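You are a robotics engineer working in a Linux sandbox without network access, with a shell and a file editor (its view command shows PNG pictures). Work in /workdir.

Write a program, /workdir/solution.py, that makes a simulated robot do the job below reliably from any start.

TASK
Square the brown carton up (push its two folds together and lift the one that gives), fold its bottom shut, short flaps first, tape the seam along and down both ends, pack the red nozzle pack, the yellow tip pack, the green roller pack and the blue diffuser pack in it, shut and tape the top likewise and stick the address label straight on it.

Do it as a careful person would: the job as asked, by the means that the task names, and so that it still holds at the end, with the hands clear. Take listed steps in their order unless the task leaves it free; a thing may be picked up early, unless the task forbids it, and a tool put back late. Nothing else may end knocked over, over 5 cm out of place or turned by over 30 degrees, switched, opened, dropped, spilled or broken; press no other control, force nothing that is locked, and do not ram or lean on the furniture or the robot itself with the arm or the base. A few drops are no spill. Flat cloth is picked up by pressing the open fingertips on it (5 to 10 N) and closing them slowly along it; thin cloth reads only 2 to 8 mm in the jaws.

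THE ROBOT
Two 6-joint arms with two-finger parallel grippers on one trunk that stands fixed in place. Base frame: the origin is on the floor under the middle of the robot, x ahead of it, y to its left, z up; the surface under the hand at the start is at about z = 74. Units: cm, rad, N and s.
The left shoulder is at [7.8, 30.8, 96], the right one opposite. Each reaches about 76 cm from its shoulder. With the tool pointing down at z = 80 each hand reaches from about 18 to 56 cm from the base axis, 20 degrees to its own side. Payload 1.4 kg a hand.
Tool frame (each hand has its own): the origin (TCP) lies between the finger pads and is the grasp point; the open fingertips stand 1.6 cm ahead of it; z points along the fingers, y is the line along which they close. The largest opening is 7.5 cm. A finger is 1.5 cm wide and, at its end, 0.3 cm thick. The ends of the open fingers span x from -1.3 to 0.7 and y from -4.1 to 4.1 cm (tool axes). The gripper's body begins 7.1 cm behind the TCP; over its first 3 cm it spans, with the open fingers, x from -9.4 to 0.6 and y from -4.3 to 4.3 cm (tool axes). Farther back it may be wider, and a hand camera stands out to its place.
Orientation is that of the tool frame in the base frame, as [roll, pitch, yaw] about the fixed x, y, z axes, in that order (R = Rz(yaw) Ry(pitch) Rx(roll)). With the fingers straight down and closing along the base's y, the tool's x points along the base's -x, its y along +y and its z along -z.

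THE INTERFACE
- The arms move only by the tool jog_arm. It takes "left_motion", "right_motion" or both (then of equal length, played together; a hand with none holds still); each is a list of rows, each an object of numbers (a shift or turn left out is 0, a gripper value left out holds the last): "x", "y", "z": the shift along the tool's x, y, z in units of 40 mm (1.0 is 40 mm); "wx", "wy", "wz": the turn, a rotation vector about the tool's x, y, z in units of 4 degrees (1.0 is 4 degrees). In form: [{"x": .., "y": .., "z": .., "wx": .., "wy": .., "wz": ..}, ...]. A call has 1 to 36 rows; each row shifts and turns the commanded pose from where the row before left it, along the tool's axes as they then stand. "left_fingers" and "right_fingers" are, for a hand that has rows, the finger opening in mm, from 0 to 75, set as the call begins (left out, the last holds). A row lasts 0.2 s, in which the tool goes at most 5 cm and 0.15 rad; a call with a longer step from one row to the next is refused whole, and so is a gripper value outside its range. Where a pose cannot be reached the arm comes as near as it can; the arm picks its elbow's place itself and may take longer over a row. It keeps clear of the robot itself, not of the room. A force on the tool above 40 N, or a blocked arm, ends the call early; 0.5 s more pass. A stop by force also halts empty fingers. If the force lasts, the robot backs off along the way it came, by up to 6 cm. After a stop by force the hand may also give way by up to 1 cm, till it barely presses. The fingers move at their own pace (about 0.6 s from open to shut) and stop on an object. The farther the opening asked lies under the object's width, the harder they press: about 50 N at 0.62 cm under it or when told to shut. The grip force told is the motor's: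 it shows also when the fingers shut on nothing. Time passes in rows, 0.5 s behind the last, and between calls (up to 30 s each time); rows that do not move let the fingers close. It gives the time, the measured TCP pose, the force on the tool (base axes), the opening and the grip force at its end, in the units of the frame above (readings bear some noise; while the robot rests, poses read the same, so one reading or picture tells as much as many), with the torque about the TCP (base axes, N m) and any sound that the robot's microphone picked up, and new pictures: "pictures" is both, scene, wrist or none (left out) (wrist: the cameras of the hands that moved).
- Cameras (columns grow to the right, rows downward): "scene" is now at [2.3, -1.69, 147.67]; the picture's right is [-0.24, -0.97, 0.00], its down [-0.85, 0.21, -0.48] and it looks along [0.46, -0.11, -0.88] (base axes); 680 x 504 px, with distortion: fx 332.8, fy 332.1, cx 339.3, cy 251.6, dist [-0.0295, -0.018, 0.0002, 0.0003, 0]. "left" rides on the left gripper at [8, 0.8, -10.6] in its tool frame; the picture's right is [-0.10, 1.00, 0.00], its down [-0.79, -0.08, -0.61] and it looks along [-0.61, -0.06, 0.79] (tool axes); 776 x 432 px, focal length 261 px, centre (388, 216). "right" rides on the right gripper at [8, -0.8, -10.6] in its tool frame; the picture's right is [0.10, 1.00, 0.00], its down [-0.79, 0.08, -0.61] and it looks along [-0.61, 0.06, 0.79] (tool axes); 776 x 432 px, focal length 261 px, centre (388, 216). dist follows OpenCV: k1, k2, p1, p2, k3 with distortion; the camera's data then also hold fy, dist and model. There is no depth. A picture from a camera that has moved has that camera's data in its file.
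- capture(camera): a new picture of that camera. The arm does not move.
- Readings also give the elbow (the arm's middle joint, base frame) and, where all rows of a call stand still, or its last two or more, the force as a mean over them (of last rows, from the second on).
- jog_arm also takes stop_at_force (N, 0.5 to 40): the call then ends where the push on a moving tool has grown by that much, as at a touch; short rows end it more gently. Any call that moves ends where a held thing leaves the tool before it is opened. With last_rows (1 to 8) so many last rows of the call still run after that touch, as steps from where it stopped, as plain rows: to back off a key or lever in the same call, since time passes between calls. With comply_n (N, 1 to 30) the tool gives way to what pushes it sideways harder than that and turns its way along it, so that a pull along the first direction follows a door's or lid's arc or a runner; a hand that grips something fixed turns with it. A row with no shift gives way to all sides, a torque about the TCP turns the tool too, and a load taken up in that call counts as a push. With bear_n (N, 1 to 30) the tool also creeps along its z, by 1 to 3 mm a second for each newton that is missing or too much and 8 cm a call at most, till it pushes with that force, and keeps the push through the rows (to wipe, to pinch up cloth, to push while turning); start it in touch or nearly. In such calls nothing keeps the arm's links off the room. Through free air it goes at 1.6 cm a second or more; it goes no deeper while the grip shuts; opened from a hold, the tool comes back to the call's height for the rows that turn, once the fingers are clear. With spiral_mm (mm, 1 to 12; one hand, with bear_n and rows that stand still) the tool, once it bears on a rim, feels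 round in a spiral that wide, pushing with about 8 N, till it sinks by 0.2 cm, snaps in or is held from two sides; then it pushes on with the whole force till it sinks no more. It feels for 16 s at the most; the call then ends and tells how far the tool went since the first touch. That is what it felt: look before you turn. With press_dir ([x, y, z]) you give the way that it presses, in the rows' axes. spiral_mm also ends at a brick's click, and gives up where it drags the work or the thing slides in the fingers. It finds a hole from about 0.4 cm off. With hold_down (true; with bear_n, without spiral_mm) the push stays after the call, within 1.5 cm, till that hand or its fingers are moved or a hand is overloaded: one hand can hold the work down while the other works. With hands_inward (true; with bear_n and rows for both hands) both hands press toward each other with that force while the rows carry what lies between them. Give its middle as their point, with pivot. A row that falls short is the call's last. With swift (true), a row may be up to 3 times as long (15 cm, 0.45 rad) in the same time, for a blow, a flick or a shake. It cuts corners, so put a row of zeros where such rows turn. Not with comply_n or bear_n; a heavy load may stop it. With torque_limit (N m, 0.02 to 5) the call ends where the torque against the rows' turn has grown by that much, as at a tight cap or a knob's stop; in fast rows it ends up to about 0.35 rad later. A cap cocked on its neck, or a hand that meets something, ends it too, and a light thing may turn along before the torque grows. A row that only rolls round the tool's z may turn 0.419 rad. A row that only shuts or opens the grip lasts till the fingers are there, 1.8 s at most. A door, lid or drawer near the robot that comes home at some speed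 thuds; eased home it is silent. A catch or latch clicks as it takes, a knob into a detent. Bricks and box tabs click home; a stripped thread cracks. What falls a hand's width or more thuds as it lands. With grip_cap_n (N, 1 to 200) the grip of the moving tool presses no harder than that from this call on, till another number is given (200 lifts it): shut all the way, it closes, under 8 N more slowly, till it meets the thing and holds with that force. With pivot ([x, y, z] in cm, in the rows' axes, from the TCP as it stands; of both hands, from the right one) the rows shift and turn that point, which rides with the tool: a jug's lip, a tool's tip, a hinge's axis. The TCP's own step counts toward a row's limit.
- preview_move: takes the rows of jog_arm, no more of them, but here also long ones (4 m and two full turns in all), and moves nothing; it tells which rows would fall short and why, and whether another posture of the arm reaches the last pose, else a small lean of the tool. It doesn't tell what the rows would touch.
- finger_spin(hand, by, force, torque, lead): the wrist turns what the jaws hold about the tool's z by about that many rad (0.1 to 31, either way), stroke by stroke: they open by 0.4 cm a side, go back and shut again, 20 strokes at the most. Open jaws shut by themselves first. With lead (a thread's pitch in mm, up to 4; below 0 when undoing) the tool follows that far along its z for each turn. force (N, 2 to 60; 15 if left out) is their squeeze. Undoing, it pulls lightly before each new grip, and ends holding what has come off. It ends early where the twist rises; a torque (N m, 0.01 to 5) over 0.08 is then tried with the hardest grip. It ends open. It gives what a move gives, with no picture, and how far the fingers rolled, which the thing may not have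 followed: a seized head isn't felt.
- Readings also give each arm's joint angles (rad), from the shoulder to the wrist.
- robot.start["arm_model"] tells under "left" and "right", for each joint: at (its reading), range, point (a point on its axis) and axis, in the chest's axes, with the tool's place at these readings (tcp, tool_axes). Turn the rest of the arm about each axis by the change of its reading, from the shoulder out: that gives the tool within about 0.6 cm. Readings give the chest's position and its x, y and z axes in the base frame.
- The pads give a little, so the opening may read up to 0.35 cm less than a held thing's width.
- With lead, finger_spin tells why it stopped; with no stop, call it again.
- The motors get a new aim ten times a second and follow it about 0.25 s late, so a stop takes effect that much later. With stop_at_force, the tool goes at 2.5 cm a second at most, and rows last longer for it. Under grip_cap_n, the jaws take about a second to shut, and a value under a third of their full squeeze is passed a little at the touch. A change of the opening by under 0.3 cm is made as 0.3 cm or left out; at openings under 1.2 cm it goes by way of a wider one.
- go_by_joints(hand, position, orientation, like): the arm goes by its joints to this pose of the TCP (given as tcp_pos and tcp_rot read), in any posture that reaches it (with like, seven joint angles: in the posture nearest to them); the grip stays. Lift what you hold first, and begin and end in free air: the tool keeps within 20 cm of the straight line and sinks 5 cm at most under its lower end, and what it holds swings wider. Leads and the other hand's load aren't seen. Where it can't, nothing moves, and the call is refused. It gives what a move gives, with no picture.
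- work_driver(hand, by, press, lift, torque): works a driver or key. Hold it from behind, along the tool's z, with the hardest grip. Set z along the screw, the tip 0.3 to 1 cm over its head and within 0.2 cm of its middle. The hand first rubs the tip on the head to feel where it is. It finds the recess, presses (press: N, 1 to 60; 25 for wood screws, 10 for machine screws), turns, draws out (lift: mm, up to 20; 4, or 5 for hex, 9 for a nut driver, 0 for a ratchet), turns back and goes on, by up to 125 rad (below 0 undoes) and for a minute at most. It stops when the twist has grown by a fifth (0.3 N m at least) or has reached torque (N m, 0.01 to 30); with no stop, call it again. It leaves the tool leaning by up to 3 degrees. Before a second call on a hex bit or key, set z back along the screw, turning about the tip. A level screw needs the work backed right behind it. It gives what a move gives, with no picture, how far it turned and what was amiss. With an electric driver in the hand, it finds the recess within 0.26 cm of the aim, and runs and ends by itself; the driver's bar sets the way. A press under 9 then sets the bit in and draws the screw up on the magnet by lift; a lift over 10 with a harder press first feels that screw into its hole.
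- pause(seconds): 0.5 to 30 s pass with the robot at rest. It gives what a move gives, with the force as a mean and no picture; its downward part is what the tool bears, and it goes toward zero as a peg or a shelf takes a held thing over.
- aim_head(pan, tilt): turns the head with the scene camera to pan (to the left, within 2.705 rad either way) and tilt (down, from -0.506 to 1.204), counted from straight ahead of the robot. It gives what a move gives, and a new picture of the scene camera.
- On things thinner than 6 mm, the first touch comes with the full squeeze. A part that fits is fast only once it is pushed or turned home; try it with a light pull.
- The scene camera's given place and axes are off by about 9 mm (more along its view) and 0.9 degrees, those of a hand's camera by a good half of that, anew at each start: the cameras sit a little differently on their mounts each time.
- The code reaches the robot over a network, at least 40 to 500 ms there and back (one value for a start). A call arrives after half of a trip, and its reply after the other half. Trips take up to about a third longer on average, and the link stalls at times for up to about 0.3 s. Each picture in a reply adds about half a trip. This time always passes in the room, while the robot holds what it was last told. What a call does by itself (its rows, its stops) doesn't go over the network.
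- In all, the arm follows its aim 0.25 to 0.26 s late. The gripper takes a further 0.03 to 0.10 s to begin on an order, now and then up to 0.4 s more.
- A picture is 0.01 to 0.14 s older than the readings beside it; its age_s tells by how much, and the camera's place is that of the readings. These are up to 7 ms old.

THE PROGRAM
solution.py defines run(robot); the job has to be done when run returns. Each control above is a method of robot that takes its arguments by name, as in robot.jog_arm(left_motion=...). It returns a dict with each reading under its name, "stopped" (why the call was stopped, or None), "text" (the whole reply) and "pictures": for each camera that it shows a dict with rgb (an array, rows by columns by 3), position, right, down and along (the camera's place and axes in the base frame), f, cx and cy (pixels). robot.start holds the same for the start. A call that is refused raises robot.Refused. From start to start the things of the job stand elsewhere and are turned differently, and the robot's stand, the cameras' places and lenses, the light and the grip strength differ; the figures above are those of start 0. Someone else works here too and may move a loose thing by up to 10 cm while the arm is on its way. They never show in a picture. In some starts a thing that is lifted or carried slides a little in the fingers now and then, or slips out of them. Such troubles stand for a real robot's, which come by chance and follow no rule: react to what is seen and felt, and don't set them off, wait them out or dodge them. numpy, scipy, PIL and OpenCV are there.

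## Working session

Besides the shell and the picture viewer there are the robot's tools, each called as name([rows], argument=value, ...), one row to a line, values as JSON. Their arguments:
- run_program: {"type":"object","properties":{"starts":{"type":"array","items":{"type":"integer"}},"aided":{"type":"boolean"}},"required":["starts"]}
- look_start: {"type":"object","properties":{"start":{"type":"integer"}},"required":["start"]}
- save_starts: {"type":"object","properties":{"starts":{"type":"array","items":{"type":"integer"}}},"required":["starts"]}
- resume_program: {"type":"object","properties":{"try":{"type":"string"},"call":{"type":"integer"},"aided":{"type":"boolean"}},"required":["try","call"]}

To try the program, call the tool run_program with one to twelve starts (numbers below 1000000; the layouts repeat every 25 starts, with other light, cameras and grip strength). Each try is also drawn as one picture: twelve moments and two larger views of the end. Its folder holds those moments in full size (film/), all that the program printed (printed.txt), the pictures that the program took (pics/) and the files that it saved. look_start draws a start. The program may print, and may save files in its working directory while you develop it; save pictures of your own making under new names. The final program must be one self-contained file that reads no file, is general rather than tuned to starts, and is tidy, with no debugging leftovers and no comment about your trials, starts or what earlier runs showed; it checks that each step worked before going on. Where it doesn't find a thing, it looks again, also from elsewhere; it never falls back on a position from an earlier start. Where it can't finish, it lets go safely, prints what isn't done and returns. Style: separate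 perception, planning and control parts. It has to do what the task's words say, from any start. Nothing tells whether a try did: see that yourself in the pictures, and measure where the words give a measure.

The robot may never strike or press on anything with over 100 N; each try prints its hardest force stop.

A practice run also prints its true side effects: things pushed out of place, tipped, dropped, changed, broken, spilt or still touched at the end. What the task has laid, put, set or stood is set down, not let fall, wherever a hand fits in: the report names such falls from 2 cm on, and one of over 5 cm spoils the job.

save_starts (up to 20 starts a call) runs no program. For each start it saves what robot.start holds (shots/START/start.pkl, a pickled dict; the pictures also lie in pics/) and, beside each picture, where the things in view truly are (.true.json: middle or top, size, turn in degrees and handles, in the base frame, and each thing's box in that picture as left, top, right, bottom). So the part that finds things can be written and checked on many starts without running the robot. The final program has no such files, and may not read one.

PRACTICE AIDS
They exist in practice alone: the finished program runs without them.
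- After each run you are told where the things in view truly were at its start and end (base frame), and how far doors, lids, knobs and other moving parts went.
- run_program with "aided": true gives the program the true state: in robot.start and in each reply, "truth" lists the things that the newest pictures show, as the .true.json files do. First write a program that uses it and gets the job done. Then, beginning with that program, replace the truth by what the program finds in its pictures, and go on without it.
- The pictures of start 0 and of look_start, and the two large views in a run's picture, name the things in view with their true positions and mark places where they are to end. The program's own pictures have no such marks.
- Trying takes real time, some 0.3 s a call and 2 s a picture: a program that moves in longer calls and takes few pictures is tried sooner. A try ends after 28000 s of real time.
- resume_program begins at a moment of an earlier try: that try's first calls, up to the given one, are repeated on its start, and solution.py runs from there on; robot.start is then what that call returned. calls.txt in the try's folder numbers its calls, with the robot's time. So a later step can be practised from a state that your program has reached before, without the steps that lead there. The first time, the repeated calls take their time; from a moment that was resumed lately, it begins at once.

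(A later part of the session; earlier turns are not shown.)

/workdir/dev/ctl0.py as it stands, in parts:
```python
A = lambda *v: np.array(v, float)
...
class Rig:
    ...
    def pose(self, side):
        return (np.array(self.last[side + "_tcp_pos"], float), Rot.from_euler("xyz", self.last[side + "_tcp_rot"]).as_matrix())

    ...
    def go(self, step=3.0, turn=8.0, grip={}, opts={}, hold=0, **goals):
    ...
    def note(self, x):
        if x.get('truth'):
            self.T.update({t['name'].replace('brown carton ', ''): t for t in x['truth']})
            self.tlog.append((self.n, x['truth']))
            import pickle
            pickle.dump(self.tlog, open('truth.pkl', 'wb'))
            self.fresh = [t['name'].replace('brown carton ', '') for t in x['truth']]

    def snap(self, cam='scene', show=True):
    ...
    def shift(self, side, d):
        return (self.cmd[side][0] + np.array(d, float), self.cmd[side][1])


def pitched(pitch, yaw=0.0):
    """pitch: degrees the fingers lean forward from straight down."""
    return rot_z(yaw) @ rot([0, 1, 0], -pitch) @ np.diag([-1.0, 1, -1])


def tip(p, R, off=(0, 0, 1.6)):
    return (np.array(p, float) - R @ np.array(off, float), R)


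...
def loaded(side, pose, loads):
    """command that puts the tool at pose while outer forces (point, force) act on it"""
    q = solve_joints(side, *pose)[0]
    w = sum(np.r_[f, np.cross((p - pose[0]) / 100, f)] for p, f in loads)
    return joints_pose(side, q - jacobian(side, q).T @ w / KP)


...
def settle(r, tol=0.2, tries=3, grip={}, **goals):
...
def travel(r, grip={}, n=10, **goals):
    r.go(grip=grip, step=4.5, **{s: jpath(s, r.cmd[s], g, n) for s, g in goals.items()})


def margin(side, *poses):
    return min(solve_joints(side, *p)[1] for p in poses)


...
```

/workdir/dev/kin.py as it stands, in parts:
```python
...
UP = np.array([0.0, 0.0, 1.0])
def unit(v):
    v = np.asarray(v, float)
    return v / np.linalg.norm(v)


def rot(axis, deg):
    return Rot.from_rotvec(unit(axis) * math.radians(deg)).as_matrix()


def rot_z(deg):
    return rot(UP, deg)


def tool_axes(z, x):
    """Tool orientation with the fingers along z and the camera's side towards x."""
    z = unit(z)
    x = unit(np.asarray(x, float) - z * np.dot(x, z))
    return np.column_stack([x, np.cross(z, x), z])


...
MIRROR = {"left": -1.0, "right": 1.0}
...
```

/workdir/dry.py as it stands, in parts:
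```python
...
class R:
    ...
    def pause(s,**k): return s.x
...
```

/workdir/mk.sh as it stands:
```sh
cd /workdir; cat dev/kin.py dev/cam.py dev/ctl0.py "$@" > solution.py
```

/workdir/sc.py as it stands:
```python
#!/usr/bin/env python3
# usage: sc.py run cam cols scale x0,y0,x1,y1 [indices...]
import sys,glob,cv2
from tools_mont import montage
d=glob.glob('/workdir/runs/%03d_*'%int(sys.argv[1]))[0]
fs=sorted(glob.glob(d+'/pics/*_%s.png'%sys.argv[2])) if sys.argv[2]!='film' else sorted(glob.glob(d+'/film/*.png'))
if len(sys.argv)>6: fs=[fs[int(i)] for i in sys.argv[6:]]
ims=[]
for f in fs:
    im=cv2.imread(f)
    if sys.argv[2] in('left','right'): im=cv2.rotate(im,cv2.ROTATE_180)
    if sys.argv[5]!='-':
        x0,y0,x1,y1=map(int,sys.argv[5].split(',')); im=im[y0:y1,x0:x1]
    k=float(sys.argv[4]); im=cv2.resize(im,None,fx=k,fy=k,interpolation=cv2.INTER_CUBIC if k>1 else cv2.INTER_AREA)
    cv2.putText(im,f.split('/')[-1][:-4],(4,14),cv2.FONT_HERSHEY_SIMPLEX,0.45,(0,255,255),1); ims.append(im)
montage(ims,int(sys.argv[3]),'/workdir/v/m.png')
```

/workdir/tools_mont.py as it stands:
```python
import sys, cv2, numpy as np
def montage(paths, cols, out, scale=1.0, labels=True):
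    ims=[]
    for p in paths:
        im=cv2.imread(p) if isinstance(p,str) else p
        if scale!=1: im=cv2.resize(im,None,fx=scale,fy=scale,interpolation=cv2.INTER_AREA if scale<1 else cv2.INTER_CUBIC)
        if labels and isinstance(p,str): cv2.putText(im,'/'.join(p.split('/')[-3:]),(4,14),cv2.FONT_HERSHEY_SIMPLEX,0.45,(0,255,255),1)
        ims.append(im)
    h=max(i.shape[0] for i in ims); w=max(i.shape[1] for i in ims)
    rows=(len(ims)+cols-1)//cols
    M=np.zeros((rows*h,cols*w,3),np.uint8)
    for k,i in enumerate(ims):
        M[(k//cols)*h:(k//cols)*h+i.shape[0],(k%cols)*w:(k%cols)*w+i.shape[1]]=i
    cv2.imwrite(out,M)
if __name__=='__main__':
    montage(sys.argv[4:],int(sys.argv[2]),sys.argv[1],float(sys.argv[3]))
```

resume_program(try="024_start5", call=42, aided=true)

```text
start 5: the program ran to its end; ended at 123 s after 28 calls; force stops 0; side effects: none; picture: runs/026_start5/film.png
truly, at the start (base frame, cm): brown carton middle [43.0, -13.4, 74.2], turned -96.0 degrees; red nozzle pack middle [39.0, 21.1, 75.5], turned -96.0 degrees; brown carton inside top [38.5, -13.0, 81.8], turned -96.0 degrees; yellow tip pack middle [34.0, 10.4, 75.4], turned -117.0 degrees; green roller pack middle [51.1, 8.7, 75.6], turned 92.0 degrees; blue diffuser pack middle [47.7, 25.8, 75.5], turned -115.0 degrees; address label middle [67.2, 13.6, 81.5], turned -99.0 degrees; brown carton left bottom flap middle [34.9, -9.1, 74.8], turned to 0.0 degrees (shut 90.0, open 0.0); brown carton front bottom flap middle [34.1, -12.5, 74.2], turned to 0.0 degrees (shut 90.0, open 0.0); brown carton left wall middle [43.3, -9.9, 74.8], turned to 2.0 degrees (shut 90.0, open 0.0); brown carton back bottom flap middle [32.7, -27.5, 75.1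], turned to 0.0 degrees (shut 90.0, open 0.0); brown carton back wall middle [41.5, -28.3, 75.1], turned to 178.0 degrees (shut 90.0, open 0.0); brown carton left top flap middle [51.8, -10.7, 74.8], turned to 0.0 degrees (shut 90.0, open 0.0); brown carton front top flap middle [51.8, -14.3, 74.2], turned to 0.0 degrees (shut 90.0, open 0.0); brown carton back top flap middle [50.4, -29.2, 75.1], turned to 0.0 degrees (shut 90.0, open 0.0); red tape gun middle [56.8, -42.5, 76.9], turned 15.0 degrees
truly, at the end (base frame, cm): brown carton middle [45.4, 1.6, 74.2], turned -103.0 degrees; red nozzle pack middle [46.7, 44.9, 75.5], turned 2.0 degrees; brown carton inside top [41.0, 2.6, 81.8], turned -103.0 degrees; yellow tip pack middle [56.4, 33.8, 75.4], turned 4.0 degrees; green roller pack middle [36.5, 44.6, 75.6], turned -177.0 degrees; blue diffuser pack middle [55.5, 44.7, 75.5], turned -175.0 degrees; address label middle [67.2, 13.6, 81.5], turned -99.0 degrees; brown carton left wall middle [47.3, 10.0, 81.5], turned to 70.1 degrees (shut 90.0, open 0.0); brown carton left bottom flap middle [39.0, 11.9, 81.5], turned to 0.0 degrees (shut 90.0, open 0.0); brown carton right wall middle [42.3, -11.8, 81.4], turned to 70.1 degrees (shut 90.0, open 0.0); brown carton left top flap middle [55.6, 8.1, 81.5], turned to 0.0 degrees (shut 90.0, open 0.0); brown carton right bottom flap middle [34.0, -9.8, 81.3], turned to -0.0 degrees (shut 90.0, open 0.0); brown carton back wall middle [44.2, -3.3, 88.7], turned to 109.9 degrees (shut 90.0, open 0.0); brown carton right top flap middle [50.6, -13.7, 81.3], turned to -0.0 degrees (shut 90.0, open 0.0); brown carton back bottom flap middle [35.6, -1.3, 88.7], turned to 0.0 degrees (shut 90.0, open 0.0); brown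 carton back top flap middle [52.9, -5.3, 88.7], turned to 0.0 degrees (shut 90.0, open 0.0)
truly, parts that move: brown carton left bottom flap turns from 90 (shut) to 0 (open) degrees: 0 at the start, 0 to 0 on the way, 0 at the end; brown carton front bottom flap turns from 90 (shut) to 0 (open) degrees: 0 at the start, 0 to 0.1 on the way, 0.1 at the end; brown carton left wall turns from 90 (shut) to 0 (open) degrees: 2 at the start, 2 to 131.5 on the way, 70.1 at the end; brown carton back bottom flap turns from 90 (shut) to 0 (open) degrees: 0 at the start, 0 to 0 on the way, 0 at the end; brown carton back wall turns from 90 (shut) to 0 (open) degrees: 178 at the start, 48.5 to 178 on the way, 109.9 at the end; brown carton left top flap turns from 90 (shut) to 0 (open) degrees: 0 at the start, 0 to 0 on the way, 0 at the end; brown carton front top flap turns from 90 (shut) to 0 (open) degrees: 0 at the start, 0 to 0 on the way, 0 at the end; brown carton back top flap turns from 90 (shut) to 0 (open) degrees: 0 at the start, 0 to 0 on the way, 0 at the end
   #1 ([45.0, -0.4, 74.2], -103.0, 0) {'baw': 178.0, 'lw': 2.0, 'ftf': 0.0, 'fbof': 0.1, 'batf': 0.0, 'babof': 0.0, 'ltf': 0.0, 'lbof': 0.0}
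  # 8 4 lw 2.0 178.0 tilt 0 [0.06 0.63 0.2 ] -103.0 L [-0.05  0.03  0.15] [1.1, 2.4, 7.2] R [-0.12  0.    0.29] [0.2, -2.4, 0.1] None
  # 10 7 lw 2.0 178.0 tilt 2 [-0.04  0.61  0.6 ] -104.0 L [-0.05 -0.07  0.16] [1.6, 4.0, 6.6] R [-0.53  0.19  0.26] [-1.6, -5.6, -2.3] None
  # 12 10 lw 2.5 177.5 tilt 4 [0.06 0.63 1.  ] -104.0 L [-0.06 -0.12  0.16] [0.6, 6.4, 7.0] R [-0.4   0.42  0.38] [-1.9, -7.6, -0.9] None
  # 14 13 lw 13.3 166.7 tilt 2 [0.06 0.63 0.6 ] -104.0 L [-0.04 -0.22  0.16] [-1.2, 8.9, 6.8] R [-0.45  0.83  0.65] [-1.3, -9.6, -0.4] None
  # 16 30 lw 13.7 166.3 tilt 6 [0.11 0.85 1.2 ] -103.0 L [-0.05  0.18  0.11] [-0.3, 4.1, 7.4] R [-0.16 -0.69 -0.11] [-1.5, -6.3, -0.1] None
  # 18 70 lw 66.6 113.4 tilt 0 [-0.    1.33  0.2 ] -104.0 L [ 0.05  0.83 -0.05] [3.9, 4.0, 5.6] R [-0.22 -0.03  0.12] [-1.6, -1.2, -0.2] None
  # 20 100 lw 97.6 82.4 tilt 1 [-0.02  1.43  0.3 ] -103.0 L [ 0.03  0.82 -0.14] [-0.1, 2.9, 5.6] R [-0.07  0.12  0.69] [-0.1, -1.9, 2.6] None
  # 22 110 lw 108.4 71.6 tilt 1 [-0.02  1.43  0.3 ] -103.0 L [ 0.03  0.82 -0.14] [-0.5, 2.5, 5.2] R [0.1  0.32 0.85] [-2.0, -1.6, 3.0] None
  # 24 133 lw 131.5 48.5 tilt 0 [-0.05  1.53  0.2 ] -103.0 L [0.08 6.83 0.53] [-2.5, -0.9, 1.2] R [-0.32 -0.39 -0.03] [-1.5, -1.6, 0.3] None
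  # 26 105 lw 101.2 78.8 tilt 0 [-0.14  1.92  0.2 ] -103.0 L [0.09 6.82 0.54] [-1.3, -1.1, 0.4] R [-0.11 -0.24 -0.32] [1.8, 1.1, -0.5] None
  # 28 0 lw 70.1 109.9 tilt 0 [-0.06  2.04  0.2 ] -103.0 L [0.09 6.81 0.54] [-0.8, 0.6, 0.7] R [-0.05  0.13  0.21] [1.2, 0.7, -2.4] None
```

```bash
cd /workdir && ./sc.py 26 scene 3 1.6 170,130,520,400 -6 -5 -4 -3 -2 -1; tail -14 runs/026_start5/calls.txt
```

```text
57 108.4 s jog_arm
58 108.4 s capture
59 111.4 s jog_arm
60 111.5 s capture
61 113.7 s jog_arm
62 113.8 s capture
63 115.0 s jog_arm
64 115.1 s capture
65 117.5 s jog_arm
66 117.5 s capture
67 119.8 s jog_arm
68 119.8 s capture
69 122.9 s jog_arm
70 122.9 s capture
```

View /workdir/v/m.png

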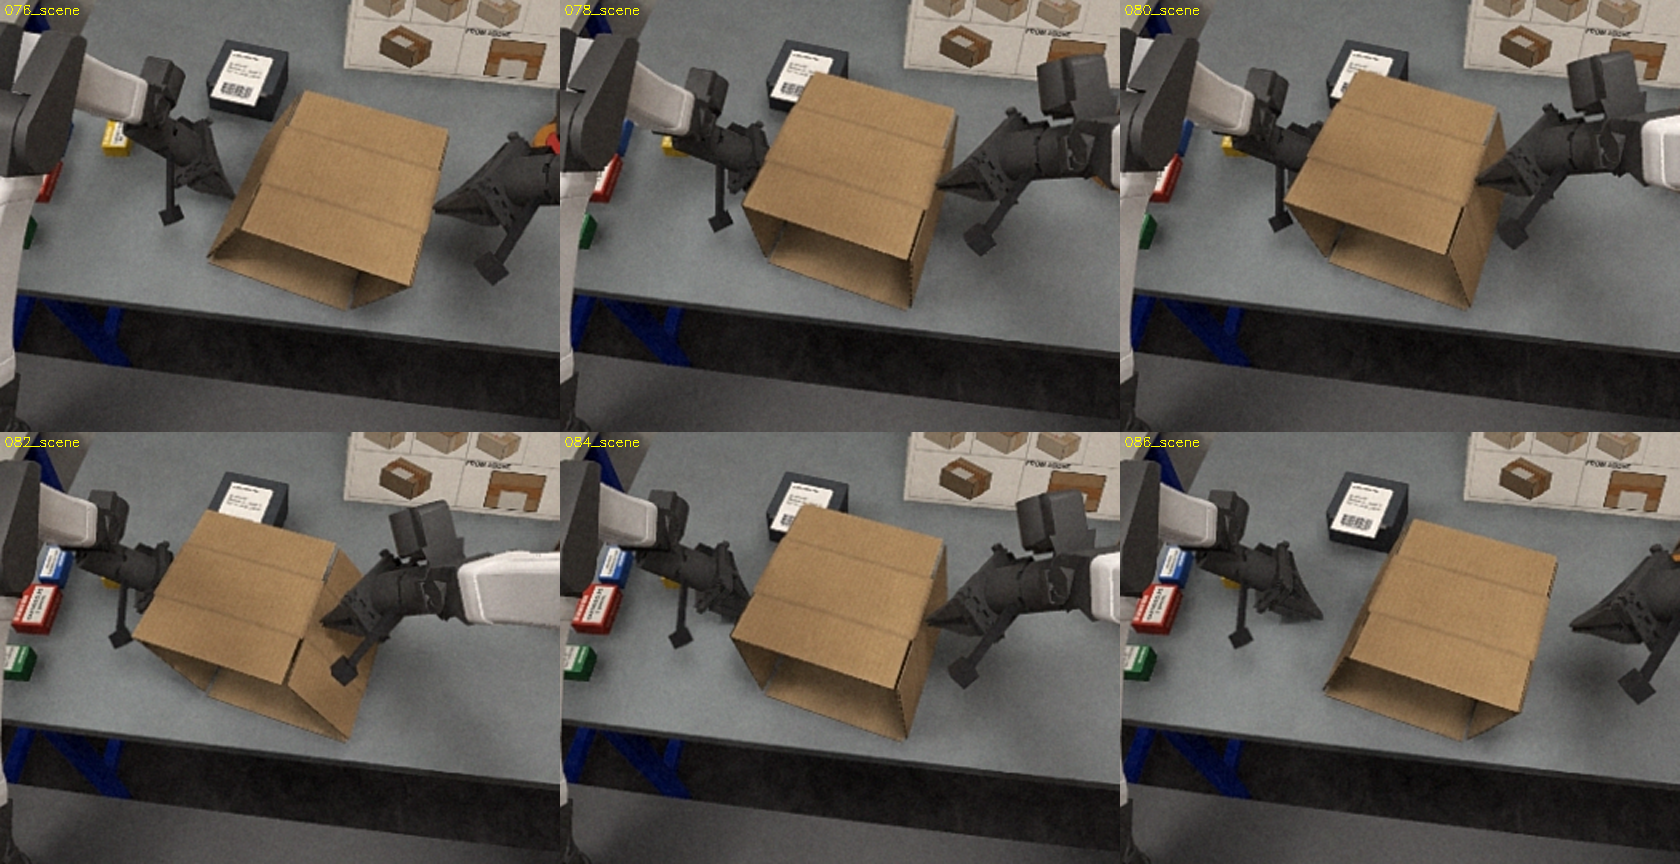

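```bash
cd /workdir && cat > dev/e11.py <<'E'
def run(robot):
    r = Rig(robot)
    r.note(robot.start); r.snap()
    r.quiet=True
    GAP=0.5
    OL=A(0,0.3,1.6); OR=A(0,-GAP/2-0.3,1.6)
    tipof=lambda s: r.pose(s)[0]+r.pose(s)[1]@(OL if s=='left' else OR)
    C0=A(45,-0.4,74); Rc=rot_z(-13); d=Rc@A(0,1,0)
    RL=lambda roll: Rc@rot_z(25)@rot([1,0,0],-roll)@pitched(0,0); RR=Rc@rot_z(-25)@rot([1,0,0],40)@pitched(0,0)
    L=lambda p,roll=28: tip(p,RL(roll),OL); Rt=lambda p: tip(p,RR,OR)
    a=C0+Rc@A(-0.6,12.2,-0.2); c=C0+Rc@A(-0.5,-25.6,-0.1)
    def show(tag,cc):
        x=r.snap(show=False); t=r.T['brown carton']
        print('  #',r.n,tag,'lw',r.T['left wall']['now'],'tilt',t['tilt'],Rc.T@(A(*t['centre'])-C0),t['yaw'],'R',Rc.T@(tipof('right')-cc),r.last['right_contact_force'],r.last['stopped'])
    def arc(th,rad=15):
        t=math.radians(th); return c+d*(15-rad*math.cos(t))+UP*(rad*math.sin(t)-0.5)
    def at(th,F,down=0):
        cc=arc(th); return loaded('right',Rt(cc),[(cc,unit(cc-a)*F+UP*down)])
    def back(top):
        r.go(right=[at(t,0,1) for t in range(top-8,104,-8)],step=1.2,turn=3)
        r.go(right=[Rt(arc(t,15.3)) for t in (100,90,80,70,60)],step=1.2,turn=3); show('rest',arc(60))
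    def again(top):
        r.go(left=L(a+d*0.5,45),right=Rt(arc(60)),step=2)
        r.go(right=[at(t,2) for t in (70,80,90,100)]+[at(110,1.5,1)],step=1.2,turn=3)
        ts=list(range(118,top+1,8))
        r.go(left=[L(a+d*(t-110)*0.33+UP*0.4,50) for t in ts],right=[at(t,0.5,2) for t in ts],step=1.2,turn=3); show(top,arc(top))
    robot.pause(seconds=20); show('held',arc(133))
    back(133)
    again(142); back(142)
    again(150); back(150)
    robot.pause(seconds=20); show('later',arc(60))
E
./mk.sh dev/e11.py && ./dry.py 5 26 23 | grep '!!'
```

```text
(no output)
```

resume_program(try="026_start5", call=65, aided=true)

```text
start 5: the program ran to its end; ended at 194 s after 22 calls; force stops 1, the hardest at 40 N; side effects: pk tips is still touched; picture: runs/027_start5/film.png
truly, at the start (base frame, cm): brown carton middle [43.0, -13.4, 74.2], turned -96.0 degrees; red nozzle pack middle [39.0, 21.1, 75.5], turned -96.0 degrees; brown carton inside top [38.5, -13.0, 81.8], turned -96.0 degrees; yellow tip pack middle [34.0, 10.4, 75.4], turned -117.0 degrees; green roller pack middle [51.1, 8.7, 75.6], turned 92.0 degrees; blue diffuser pack middle [47.7, 25.8, 75.5], turned -115.0 degrees; address label middle [67.2, 13.6, 81.5], turned -99.0 degrees; brown carton left bottom flap middle [34.9, -9.1, 74.8], turned to 0.0 degrees (shut 90.0, open 0.0); brown carton front bottom flap middle [34.1, -12.5, 74.2], turned to 0.0 degrees (shut 90.0, open 0.0); brown carton left wall middle [43.3, -9.9, 74.8], turned to 2.0 degrees (shut 90.0, open 0.0); brown carton back bottom flap middle [32.7, -27.5, 75.1], turned to 0.0 degrees (shut 90.0, open 0.0); brown carton back wall middle [41.5, -28.3, 75.1], turned to 178.0 degrees (shut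 90.0, open 0.0); brown carton left top flap middle [51.8, -10.7, 74.8], turned to 0.0 degrees (shut 90.0, open 0.0); brown carton front top flap middle [51.8, -14.3, 74.2], turned to 0.0 degrees (shut 90.0, open 0.0); brown carton back top flap middle [50.4, -29.2, 75.1], turned to 0.0 degrees (shut 90.0, open 0.0); red tape gun middle [56.8, -42.5, 76.9], turned 15.0 degrees
truly, at the end (base frame, cm): brown carton middle [47.2, 11.6, 74.2], turned -108.0 degrees; red nozzle pack middle [46.7, 44.9, 75.5], turned 2.0 degrees; brown carton inside top [42.9, 12.9, 81.8], turned -108.0 degrees; yellow tip pack middle [56.7, 34.2, 75.4], turned 4.0 degrees; green roller pack middle [36.5, 44.6, 75.6], turned -177.0 degrees; blue diffuser pack middle [55.5, 44.7, 75.5], turned -175.0 degrees; address label middle [67.2, 13.6, 81.5], turned -99.0 degrees; brown carton left wall middle [50.5, 21.9, 81.9], turned to 87.3 degrees (shut 90.0, open 0.0); brown carton left bottom flap middle [42.4, 24.5, 81.9], turned to -0.0 degrees (shut 90.0, open 0.0); brown carton left top flap middle [58.6, 19.3, 81.9], turned to 0.0 degrees (shut 90.0, open 0.0); brown carton front bottom flap middle [38.7, 14.3, 74.2], turned to 0.1 degrees (shut 90.0, open 0.0); brown carton front top flap middle [55.6, 8.8, 74.2], turned to 0.0 degrees (shut 90.0, open 0.0); brown carton back wall middle [47.0, 10.9, 89.5], turned to 92.7 degrees (shut 90.0, open 0.0); brown carton right wall middle [43.6, 0.6, 81.9], turned to 87.3 degrees (shut 90.0, open 0.0); brown carton back bottom flap middle [38.5, 13.7, 89.5], turned to 0.0 degrees (shut 90.0, open 0.0); brown carton right top flap middle [51.7, -2.0, 81.8], turned to -0.0 degrees (shut 90.0, open 0.0)
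truly, parts that move: brown carton left bottom flap turns from 90 (shut) to 0 (open) degrees: 0 at the start, 0 to 0 on the way, -0 at the end; brown carton front bottom flap turns from 90 (shut) to 0 (open) degrees: 0 at the start, 0 to 0.1 on the way, 0.1 at the end; brown carton left wall turns from 90 (shut) to 0 (open) degrees: 2 at the start, 2 to 131.6 on the way, 87.3 at the end; brown carton back bottom flap turns from 90 (shut) to 0 (open) degrees: 0 at the start, 0 to 0 on the way, 0 at the end; brown carton back wall turns from 90 (shut) to 0 (open) degrees: 178 at the start, 48.4 to 178 on the way, 92.7 at the end; brown carton left top flap turns from 90 (shut) to 0 (open) degrees: 0 at the start, 0 to 0 on the way, 0 at the end; brown carton front top flap turns from 90 (shut) to 0 (open) degrees: 0 at the start, 0 to 0 on the way, 0 at the end; brown carton back top flap turns from 90 (shut) to 0 (open) degrees: 0 at the start, 0 to 0 on the way, 0 at the end
   #1 ([45.3, 1.1, 74.2], -103.0, 0) {'lw': 131.5, 'rw': 131.5, 'lbof': 0.0, 'rbof': -0.0, 'ltf': 0.0, 'rtf': -0.0, 'baw': 48.5, 'fbof': 0.1, 'babof': 0.0}
  # 2 held lw 131.6 tilt 0 [-0.14  1.51  0.2 ] -103.0 R [-0.25 -1.   -0.02] [-1.8, -2.0, 0.7] None
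  # 5 rest lw 87.3 tilt 0 [-0.07  1.63  0.2 ] -103.0 R [-0.32 -0.21 -0.15] [0.4, -0.7, 0.0] None
  # 9 142 lw 109.5 tilt 0 [-0.63  9.4   0.2 ] -107.0 R [-0.96 -1.35 -1.87] [-2.1, -2.3, 0.5] None
  # 12 rest lw 87.3 tilt 0 [-0.55  9.93  0.2 ] -107.0 R [-0.1  -0.32  0.12] [1.3, -0.1, 1.1] None
  # 16 150 lw 106.8 tilt 0 [-0.66 11.75  0.2 ] -108.0 R [-0.58 -0.85 -1.06] [-2.1, -0.4, 1.6] None
  # 19 rest lw 87.3 tilt 0 [-0.56 12.19  0.2 ] -108.0 R [-0.08 -0.04  0.42] [-0.1, 0.4, -0.3] None
  # 20 later lw 87.3 tilt 0 [-0.56 12.19  0.2 ] -108.0 R [-0.08 -0.04  0.42] [-0.1, 0.4, -0.3] None
```

```bash
cd /workdir && cat >> dev/ctl0.py <<'E'


def sq(side, psi, rho, cam=1):
    m = MIRROR[side]; d = rot([0, 1, 0], -psi) @ A(0, 0, -1); s = A(0, m, 0); l = math.radians(rho)
    return tool_axes(d * math.cos(l) + s * math.sin(l), (-s * math.cos(l) + d * math.sin(l)) * cam)


def clamp(centre, yaw, psi, gap=0.0, F=0.0, rho=58):
    out = {}
    for s, m in MIRROR.items():
        n = rot_z(yaw) @ A(0, -m, 0)
        p = centre + n * (11.35 + gap)
        out[s] = loaded(s, tip(p, rot_z(yaw) @ sq(s, psi, rho), (-0.7, 0, 1.6)), [(p, n * F)])
    return out


def seq(items):
    return {s: [i[s] for i in items] for s in items[0]}
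E
cat > dev/e12.py <<'E'
def run(robot):
    r = Rig(robot)
    r.note(robot.start); r.snap()
    c = r.T['brown carton']; C=A(*c['centre']); C[2]=81.85; yaw=c['yaw']+90
    P0=64
    r.go(left=r.shift('left',(0,2,6)),right=r.shift('right',(0,-3,0)))
    travel(r,grip=dict(left=70,right=70),**clamp(C,yaw,P0,3))
    settle(r,**clamp(C,yaw,P0,3)); r.snap()
    r.go(step=1,turn=3,**seq([clamp(C,yaw,P0,0),clamp(C,yaw,P0,0,5)])); r.snap()
    E=A(43,-3,86.55)
    up=C+UP*8.8
    r.go(step=1.5,turn=3,**clamp(up,yaw,P0-15,0,5)); r.snap()
    top=E+UP*4
    r.go(step=1.5,turn=4,**seq([clamp(up+(top-up)*t,yaw*(1-t),P0-15-75*t,0,5) for t in np.arange(1,7)/6])); r.snap()
    r.go(step=0.7,turn=3,**clamp(E-UP*0.3,0,P0-90,0,5)); r.snap()
    r.go(step=1,turn=3,**seq([clamp(E,0,P0-90,0,0),clamp(E,0,P0-90,3,0)])); r.snap()
E
./mk.sh dev/e12.py && CARTON=45.3,1.2,-103 ./dry.py 5 27 4 | grep '!!'
```

```text
!! unreachable right 23 24 -0.23 [ 0.3   0.82  2.79 -1.76  1.05 -1.32]
!! unreachable right 0 7 -0.21 [ 0.32  0.82  2.77 -1.75  1.08 -1.31]
!! unreachable right 0 7 -0.07 [ 0.42  0.69  2.73 -1.61  1.08 -1.26]
```

```bash
cd /workdir/dev && cat > reach3.py <<'E'
from off import *
exec(open('/workdir/dev/ctl0.py').read())
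def rng(s,x,y,z,yaw,cam):
    ok=[]
    for psi in range(-60,110,5):
        n=rot_z(yaw)@A(0,-MIRROR[s],0)
        if any(all(margin(s,tip(A(x,y,z)+n*g,rot_z(yaw)@sq(s,psi,rho,cam),(-0.7*cam,0,1.6)))>0.04 for g in (9.5,14)) for rho in (50,56,62,70)): ok.append(psi)
    return (ok[0],ok[-1]) if ok else (0,0)
for cam in (1,-1):
 for y,yaw in ((0,0),(-8,0),(-15,0),(-15,-15),(-15,15)):
  print('cam',cam,'y',y,'yaw',yaw)
  for s in MIRROR:
    print('  ',s[0],' '.join('%d:[%d,%d]'%(x,rng(s,x,y,88,yaw,cam)[0],rng(s,x,y,82,yaw,cam)[1]) for x in (30,35,40,45,50,55)))
E
python3 reach3.py
```

```text
cam 1 y 0 yaw 0
   l 30:[-50,40] 35:[-45,50] 40:[-35,60] 45:[-25,65] 50:[-20,75] 55:[-10,85]
   r 30:[-50,40] 35:[-45,50] 40:[-35,60] 45:[-25,65] 50:[-20,75] 55:[-10,85]
cam 1 y -8 yaw 0
   l 30:[-60,45] 35:[-60,55] 40:[-60,60] 45:[-50,65] 50:[-35,75] 55:[-20,85]
   r 30:[-30,35] 35:[-25,55] 40:[-20,65] 45:[-15,70] 50:[-5,80] 55:[0,85]
cam 1 y -15 yaw 0
   l 30:[-60,55] 35:[-60,60] 40:[-60,65] 45:[-60,70] 50:[-45,75] 55:[-20,90]
   r 30:[-20,95] 35:[-15,85] 40:[-10,-5] 45:[-5,70] 50:[0,80] 55:[10,85]
cam 1 y -15 yaw -15
   l 30:[-55,60] 35:[-40,65] 40:[-30,75] 45:[-10,85] 50:[5,95] 55:[20,105]
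   r 30:[-35,100] 35:[-30,35] 40:[-30,55] 45:[-25,60] 50:[-20,70] 55:[-15,75]
cam 1 y -15 yaw 15
   l 30:[-60,60] 35:[-60,60] 40:[-60,65] 45:[-60,65] 50:[-60,70] 55:[-60,80]
   r 30:[0,90] 35:[0,0] 40:[0,0] 45:[0,0] 50:[0,0] 55:[85,85]
cam -1 y 0 yaw 0
   l 30:[-60,50] 35:[-55,60] 40:[-45,70] 45:[-35,80] 50:[-25,90] 55:[-10,100]
   r 30:[-60,50] 35:[-55,60] 40:[-45,70] 45:[-35,80] 50:[-25,90] 55:[-10,100]
cam -1 y -8 yaw 0
   l 30:[-60,45] 35:[-60,55] 40:[-50,65] 45:[-40,80] 50:[-30,90] 55:[-25,105]
   r 30:[-45,80] 35:[-35,75] 40:[-25,75] 45:[-20,80] 50:[-10,90] 55:[0,95]
cam -1 y -15 yaw 0
   l 30:[55,0] 35:[50,55] 40:[45,65] 45:[40,80] 50:[35,95] 55:[25,105]
   r 30:[-30,85] 35:[-20,80] 40:[-15,80] 45:[-5,85] 50:[0,90] 55:[10,90]
cam -1 y -15 yaw -15
   l 30:[-55,65] 35:[-45,80] 40:[-35,90] 45:[-20,100] 50:[10,105] 55:[25,105]
   r 30:[-60,80] 35:[-45,80] 40:[-35,75] 45:[-30,75] 50:[-25,80] 55:[-20,90]
cam -1 y -15 yaw 15
   l 30:[0,0] 35:[0,0] 40:[60,0] 45:[60,60] 50:[55,70] 55:[55,85]
   r 30:[-10,85] 35:[0,80] 40:[10,80] 45:[25,80] 50:[35,85] 55:[60,90]
```

```bash
cd /workdir && python3 - <<'E'
s=open('dev/ctl0.py').read()
i=s.index("def clamp(")
s=s[:i]+'''def clamp1(s, centre, yaw, turn, hold, gap=0.0, F=0.0):
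    psi, rho, cam = hold
    n = rot_z(yaw) @ A(0, -MIRROR[s], 0)
    p = centre + n * (11.35 + gap)
    return loaded(s, tip(p, rot_z(yaw) @ sq(s, psi - turn, rho, cam), (-0.7 if cam > 0 else -0.5 * cam, 0, 1.6)), [(p, n * F)])


def clamp(centre, yaw, turn, holds, gap=0.0, F=0.0):
    return {s: clamp1(s, centre, yaw, turn, holds[s], gap, F) for s in MIRROR}


def plan_holds(path):
    holds = {}
    for s in MIRROR:
        best = []
        for cam in (1, -1):
            for rho in (50, 56, 62):
                for psi in range(40, 95, 5):
                    h = (psi, rho, cam)
                    poses = [clamp1(s, *k, h, 0, 5) for k in path] + [clamp1(s, *k, h, 3) for k in (path[0], path[-1])]
                    best.append((min(margin(s, *poses), 0.15) + 0.0005 * psi + 0.01 * cam, h))
        holds[s] = max(best)[1]
        print(s, max(best))
    return holds


def roll(r, C, yaw, E, eyaw, turn=90, F=5, opening=70, top=90.6):
    lift = A(C[0], C[1], top); over = A(E[0], E[1], top)
    path = [(C, yaw, 0)] + [(lift + (over - lift) * t, yaw + (eyaw - yaw) * t, turn * (0.1 + 0.9 * t)) for t in np.arange(0, 7) / 6] + [(E, eyaw, turn)]
    H = plan_holds(path)
    pre = clamp(*path[0], H, 3)
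    travel(r, grip=dict(left=opening, right=opening), **clamp(C + UP * 5, yaw, 0, H, 5))
    r.go(**pre)
    settle(r, **pre); r.snap()
    r.go(step=1, turn=3, **seq([clamp(*path[0], H), clamp(*path[0], H, 0, F)])); r.snap()
    r.go(step=1.5, turn=3, **clamp(*path[1], H, 0, F)); r.snap()
    r.go(step=1.5, turn=4, **seq([clamp(*k, H, 0, F) for k in path[2:-1]])); r.snap()
    r.go(step=0.7, turn=3, **clamp(*path[-1], H, 0, F)); r.snap()
    r.go(step=1, turn=3, **seq([clamp(*path[-1], H), clamp(*path[-1], H, 3)])); r.snap()


def seq(items):
    return {s: [i[s] for i in items] for s in items[0]}
'''
open('dev/ctl0.py','w').write(s)
E
cat > dev/e12.py <<'E'
def run(robot):
    r = Rig(robot)
    r.note(robot.start); r.snap()
    c = r.T['brown carton']; C=A(*c['centre']); C[2]=81.85; yaw=c['yaw']+90
    r.go(left=r.shift('left',(0,2,6)),right=r.shift('right',(0,-3,0)))
    roll(r,C,yaw,A(41,-3,86.4),0)
E
./mk.sh dev/e12.py && CARTON=45.3,1.2,-103 ./dry.py 5 27 4 | grep -E '!!|^left|^right'
```

```text
left (0.1975, (75, 62, 1))
right (np.float64(0.10162114308100205), (55, 62, -1))
```

resume_program(try="027_start5", call=69, aided=true)

```text
start 5: the program ran to its end; ended at 165 s after 17 calls; force stops 0; side effects: pk carton back top is still touched; picture: runs/028_start5/film.png
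truly, at the start (base frame, cm): brown carton middle [43.0, -13.4, 74.2], turned -96.0 degrees; red nozzle pack middle [39.0, 21.1, 75.5], turned -96.0 degrees; brown carton inside top [38.5, -13.0, 81.8], turned -96.0 degrees; yellow tip pack middle [34.0, 10.4, 75.4], turned -117.0 degrees; green roller pack middle [51.1, 8.7, 75.6], turned 92.0 degrees; blue diffuser pack middle [47.7, 25.8, 75.5], turned -115.0 degrees; address label middle [67.2, 13.6, 81.5], turned -99.0 degrees; brown carton left bottom flap middle [34.9, -9.1, 74.8], turned to 0.0 degrees (shut 90.0, open 0.0); brown carton front bottom flap middle [34.1, -12.5, 74.2], turned to 0.0 degrees (shut 90.0, open 0.0); brown carton left wall middle [43.3, -9.9, 74.8], turned to 2.0 degrees (shut 90.0, open 0.0); brown carton back bottom flap middle [32.7, -27.5, 75.1], turned to 0.0 degrees (shut 90.0, open 0.0); brown carton back wall middle [41.5, -28.3, 75.1], turned to 178.0 degrees (shut 90.0, open 0.0); brown carton left top flap middle [51.8, -10.7, 74.8], turned to 0.0 degrees (shut 90.0, open 0.0); brown carton front top flap middle [51.8, -14.3, 74.2], turned to 0.0 degrees (shut 90.0, open 0.0); brown carton back top flap middle [50.4, -29.2, 75.1], turned to 0.0 degrees (shut 90.0, open 0.0); red tape gun middle [56.8, -42.5, 76.9], turned 15.0 degrees
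truly, at the end (base frame, cm): brown carton middle [40.7, -3.0, 74.5], turned -99.0 degrees; red nozzle pack middle [46.7, 44.9, 75.5], turned 2.0 degrees; yellow tip pack middle [56.4, 33.8, 75.4], turned 4.0 degrees; green roller pack middle [36.5, 44.6, 75.6], turned -177.0 degrees; blue diffuser pack middle [55.5, 44.7, 75.5], turned -175.0 degrees; address label middle [67.2, 13.6, 81.5], turned -99.0 degrees; brown carton left wall middle [42.4, 4.9, 81.6], turned to 65.4 degrees (shut 90.0, open 0.0); brown carton left bottom flap middle [34.1, 6.2, 82.2], turned to 0.3 degrees (shut 90.0, open 0.0); brown carton back wall middle [40.8, -9.3, 88.5], turned to 114.6 degrees (shut 90.0, open 0.0); brown carton right wall middle [39.1, -17.2, 81.4], turned to 65.4 degrees (shut 90.0, open 0.0); brown carton back top flap middle [49.5, -10.6, 87.6], turned to 4.0 degrees (shut 90.0, open 0.0); brown carton right top flap middle [47.5, -18.4, 80.8], turned to 0.4 degrees (shut 90.0, open 0.0); brown carton left top flap middle [50.8, 3.7, 81.0], turned to -0.0 degrees (shut 90.0, open 0.0); brown carton right bottom flap middle [30.7, -15.9, 82.0], turned to -0.0 degrees (shut 90.0, open 0.0); brown carton back bottom flap middle [32.0, -8.0, 89.1], turned to 0.0 degrees (shut 90.0, open 0.0); brown carton front bottom flap middle [32.0, -1.7, 75.2], turned to 0.2 degrees (shut 90.0, open 0.0)
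truly, parts that move: brown carton left bottom flap turns from 90 (shut) to 0 (open) degrees: 0 at the start, 0 to 0.3 on the way, 0.3 at the end; brown carton front bottom flap turns from 90 (shut) to 0 (open) degrees: 0 at the start, 0 to 0.2 on the way, 0.2 at the end; brown carton left wall turns from 90 (shut) to 0 (open) degrees: 2 at the start, 2 to 131.6 on the way, 65.4 at the end; brown carton back bottom flap turns from 90 (shut) to 0 (open) degrees: 0 at the start, 0 to 0 on the way, 0 at the end; brown carton back wall turns from 90 (shut) to 0 (open) degrees: 178 at the start, 48.4 to 178 on the way, 114.6 at the end; brown carton left top flap turns from 90 (shut) to 0 (open) degrees: 0 at the start, 0 to 0 on the way, -0 at the end; brown carton front top flap turns from 90 (shut) to 0 (open) degrees: 0 at the start, 0 to 0 on the way, 0 at the end; brown carton back top flap turns from 90 (shut) to 0 (open) degrees: 0 at the start, 0 to 4 on the way, 4 at the end
.1  -0.27] [-0.1  0.2  0.1] F [-0.1, -0.1, -0.6] g 6.99  
#3 r [ 40.9 -16.4  87. ] e [-0.   -0.04  0.33] [-0.1 -0.1  0.2] F [0.3, 1.1, 2.7] g 6.99  
#4 l [48.7 16.8 81.9] e [-0.12  0.52  0.19] [-0.3 -0.1  0. ] F [0.1, -0.2, 1.1] g 6.99  
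#4 r [ 41.4 -14.4  82. ] e [-0.04 -0.08  0.41] [ 0.2 -0.   0.2] F [0.0, -0.7, 2.6] g 6.99  
#5 l [48.8 16.3 81.7] e [-0.13  0.38  0.13] [-0.5  0.  -0.1] F [-1.0, 0.6, 1.0] g 6.99  
#5 r [ 41.4 -14.4  81.6] e [-0.08  0.15  0.37] [0.4 0.2 0.4] F [0.1, -1.0, 1.7] g 6.99  
#6 r [ 41.4 -14.6  81.7] e [-0.1   0.18  0.26] [0.1 0.4 0.3] F [0.7, 0.0, -1.4] g 6.99  
   #7 ([46.2, 2.7, 74.2], -100.0, 0) {'lw': 87.3, 'rw': 87.3, 'rbof': -0.0, 'lbof': -0.0, 'ltf': -0.0, 'rtf': -0.0, 'baw': 92.7, 'fbof': 0.1, 'babof': 0.0, 'batf': 0.0}
#8 l [46.6 12.3 82. ] e [1.09 1.39 0.24] [ 0.5 -1.4  3.8] F [1.4, 3.3, 0.1] g 6.99  
#8 r [ 41.6 -10.6  82.5] e [ 0.32 -0.63  0.01] [-0.1  0.3 -1.6] F [-1.2, -3.2, 1.4] g 6.99  
   #9 ([45.8, 1.3, 74.2], -99.0, 0) {'lw': 90.0, 'rw': 90.0, 'rbof': -0.0, 'lbof': -0.0, 'ltf': -0.0, 'rtf': -0.0, 'baw': 90.0, 'babof': 0.0, 'fbof': 0.1, 'batf': 0.0}
#10 l [46.7 12.3 90.9] e [ 0.29  0.97 -0.69] [0.2 0.5 2.1] F [-0.1, -0.9, -3.8] g 6.99  
#10 r [ 41.6 -10.7  91.3] e [ 0.06 -0.35 -0.17] [-0.4  0.2 -0.2] F [-0.4, -0.2, -2.8] g 6.99  
   #11 ([43.3, 1.9, 77.9], -105.0, 20) {'lw': 106.9, 'ltf': -0.0, 'lbof': -0.0, 'rw': 106.9, 'rtf': -0.0, 'baw': 73.1, 'rbof': -0.0, 'batf': 0.0, 'babof': 0.0, 'fbof': 0.2}
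#12 l [40.8  8.7 91.6] e [-0.08  0.43  0.25] [-0.3 -0.2  0.2] F [-5.2, -2.1, 1.1] g 6.99  
#12 r [ 41.  -15.1  91.1] e [0.88 0.14 1.87] [ 2.7 -2.6 -1.6] F [0.2, 0.8, 3.3] g 6.99  
   #13 ([40.7, -3.0, 74.2], -99.0, 0) {'lw': 83.3, 'baw': 96.7, 'rw': 83.3, 'lbof': -0.0, 'batf': 0.0, 'rtf': -0.0, 'ltf': -0.0, 'babof': 0.0, 'rbof': -0.0, 'fbof': 0.2}
#14 l [40.8  8.7 87.4] e [-0.02  0.22  0.38] [-0.3 -0.1  0.1] F [-0.3, 0.3, 0.7] g 6.99  
#14 r [ 41.  -15.1  86.9] e [2.16 0.13 5.65] [ 7.7 -5.1 -5.2] F [-3.4, -0.8, 15.0] g 6.92  
   #15 ([40.7, -3.0, 74.6], -98.0, 5) {'lw': 84.3, 'lbof': 0.3, 'baw': 95.7, 'rw': 84.3, 'batf': 2.7, 'rtf': -0.1, 'ltf': -0.0, 'babof': 0.0, 'rbof': -0.0}
#16 l [41.  13.1 86.5] e [-0.21 -0.07  0.19] [-0.6  0.3 -0.1] F [-2.1, -0.7, -0.1] g 6.99  
#16 r [ 41.2 -19.   86.7] e [ 1.24 -0.45  4.79] [ 5.3 -1.7 -4.3] F [-4.9, -3.7, 14.6] g 6.88  
   #17 ([40.7, -3.0, 74.5], -99.0, 4) {'lw': 65.4, 'lbof': 0.3, 'baw': 114.6, 'rw': 65.4, 'batf': 4.0, 'rtf': 0.4, 'ltf': -0.0, 'rbof': -0.0, 'babof': 0.0}
```

```bash
cd /workdir && ./sc.py 28 scene 3 1.5 150,110,540,400 -6 -5 -4 -3 -2 -1
```

```text
(no output)
```

View /workdir/v/m.png

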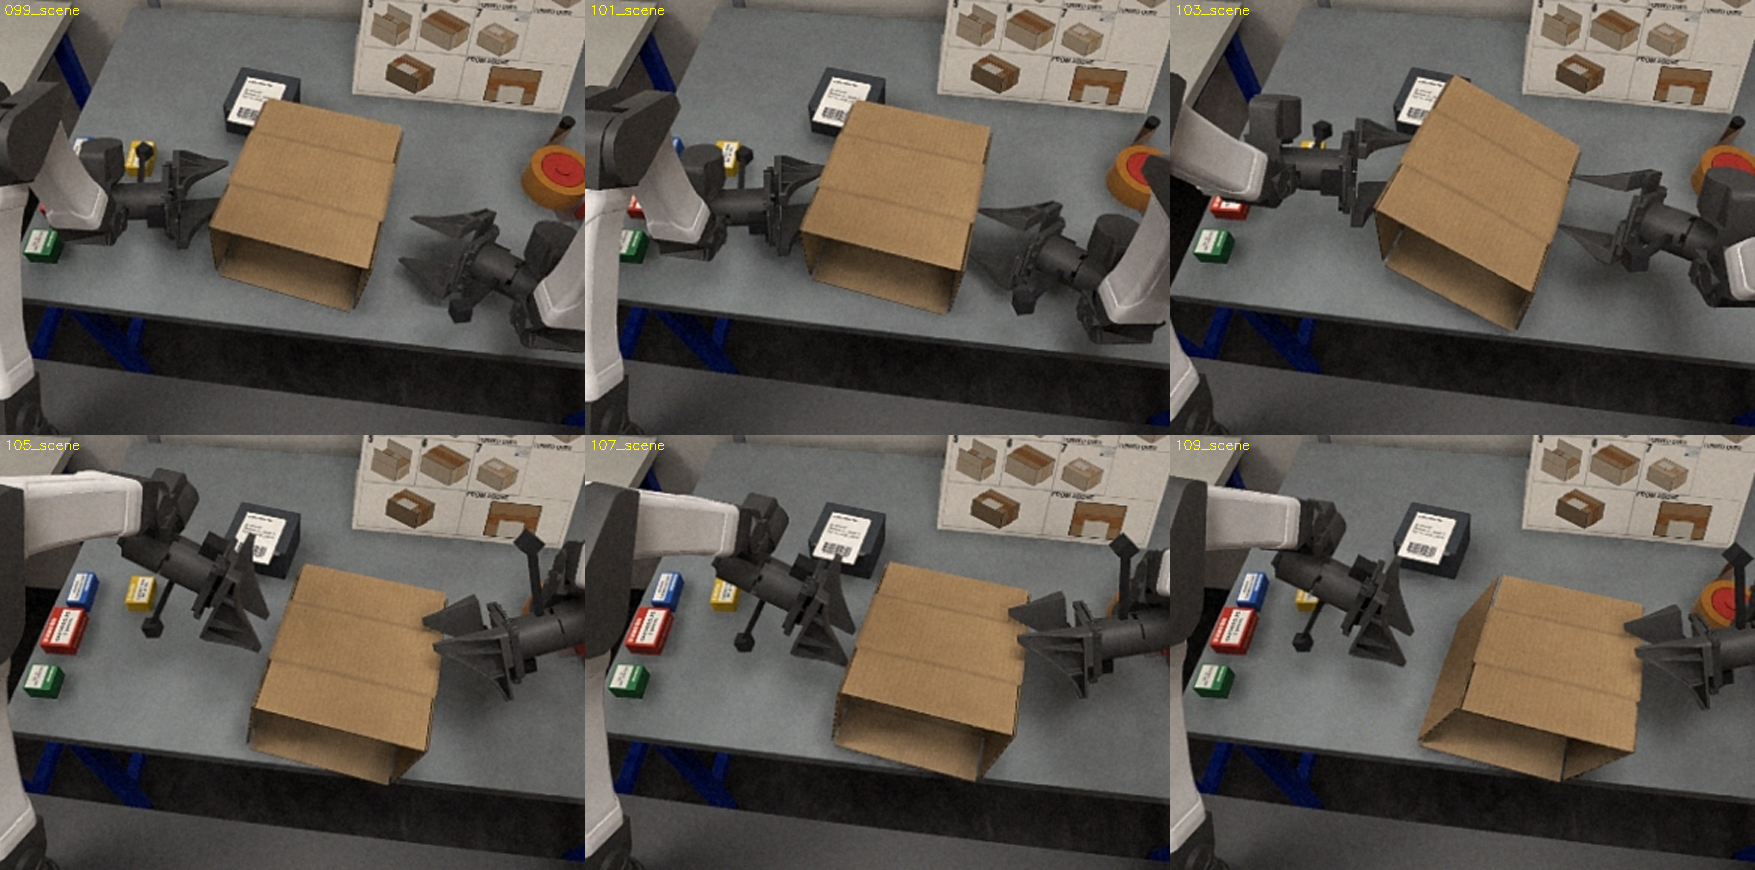

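```bash
cd /workdir && python3 - <<'E'
s=open('dev/ctl0.py').read()
i=s.index("def roll(")
j=s.index("def seq(")
s=s[:i]+'''def roll(r, C, yaw, E, eyaw, turn=90, F=11, opening=70, top=90.6):
    def make(C, yaw):
        lift = A(C[0], C[1], top); over = A(E[0], E[1], top)
        return [(C, yaw, 0)] + [(lift + (over - lift) * t, yaw + (eyaw - yaw) * t, turn * (0.1 + 0.9 * t)) for t in np.arange(0, 7) / 6] + [(E, eyaw, turn)]
    path = make(C, yaw)
    H = plan_holds(path)
    travel(r, grip=dict(left=opening, right=opening), **clamp(C + UP * 6, yaw, 0, H, 8))
    r.go(**clamp(C, yaw, 0, H, 3)); r.snap()
    r.go(step=1, turn=3, **seq([clamp(*path[0], H), clamp(*path[0], H, -0.3, 7)]))
    tips = {s: r.pose(s)[0] + r.pose(s)[1] @ A(-0.7 if H[s][2] > 0 else 0.5, 0, 1.6) for s in MIRROR}
    g = np.linalg.norm(tips['left'] - tips['right']) / 2 - 11.35
    print('gap', g, (tips['left'] + tips['right']) / 2 - C)
    r.go(step=1, turn=3, **clamp(*path[0], H, g, F)); r.snap()
    r.go(step=1.5, turn=3, **clamp(*path[1], H, g, F)); r.snap()
    r.go(step=1.5, turn=4, **seq([clamp(*k, H, g, F) for k in path[2:-1]])); r.snap()
    if abs(r.T['brown carton']['centre'][2] - top) > 9: return
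    r.go(step=0.7, turn=3, **clamp(*path[-1], H, g, F)); r.snap()
    r.go(step=1, turn=3, **seq([clamp(*path[-1], H, g), clamp(*path[-1], H, 3)])); r.snap()


'''+s[j:]
open('dev/ctl0.py','w').write(s)
E
sed -i "s/right=r.shift('right',(0,-3,0))/right=r.shift('right',(0,-7,0))/; s/r.shift('left',(0,2,6))/r.shift('left',(0,4,7))/" dev/e12.py
./mk.sh dev/e12.py && CARTON=45.3,1.2,-103 ./dry.py 5 27 4 | grep -E '!!|^left|^right'
```

```text
left (0.1975, (75, 62, 1))
right (np.float64(0.10162114308100205), (55, 62, -1))
!! unreachable left 29 30 -0.36 [-0.18  0.63  2.1  -0.06  0.14 -2.42]
!! unreachable left 0 3 -0.13 [-0.14  0.68  2.19 -0.45  0.16 -2.18]
```

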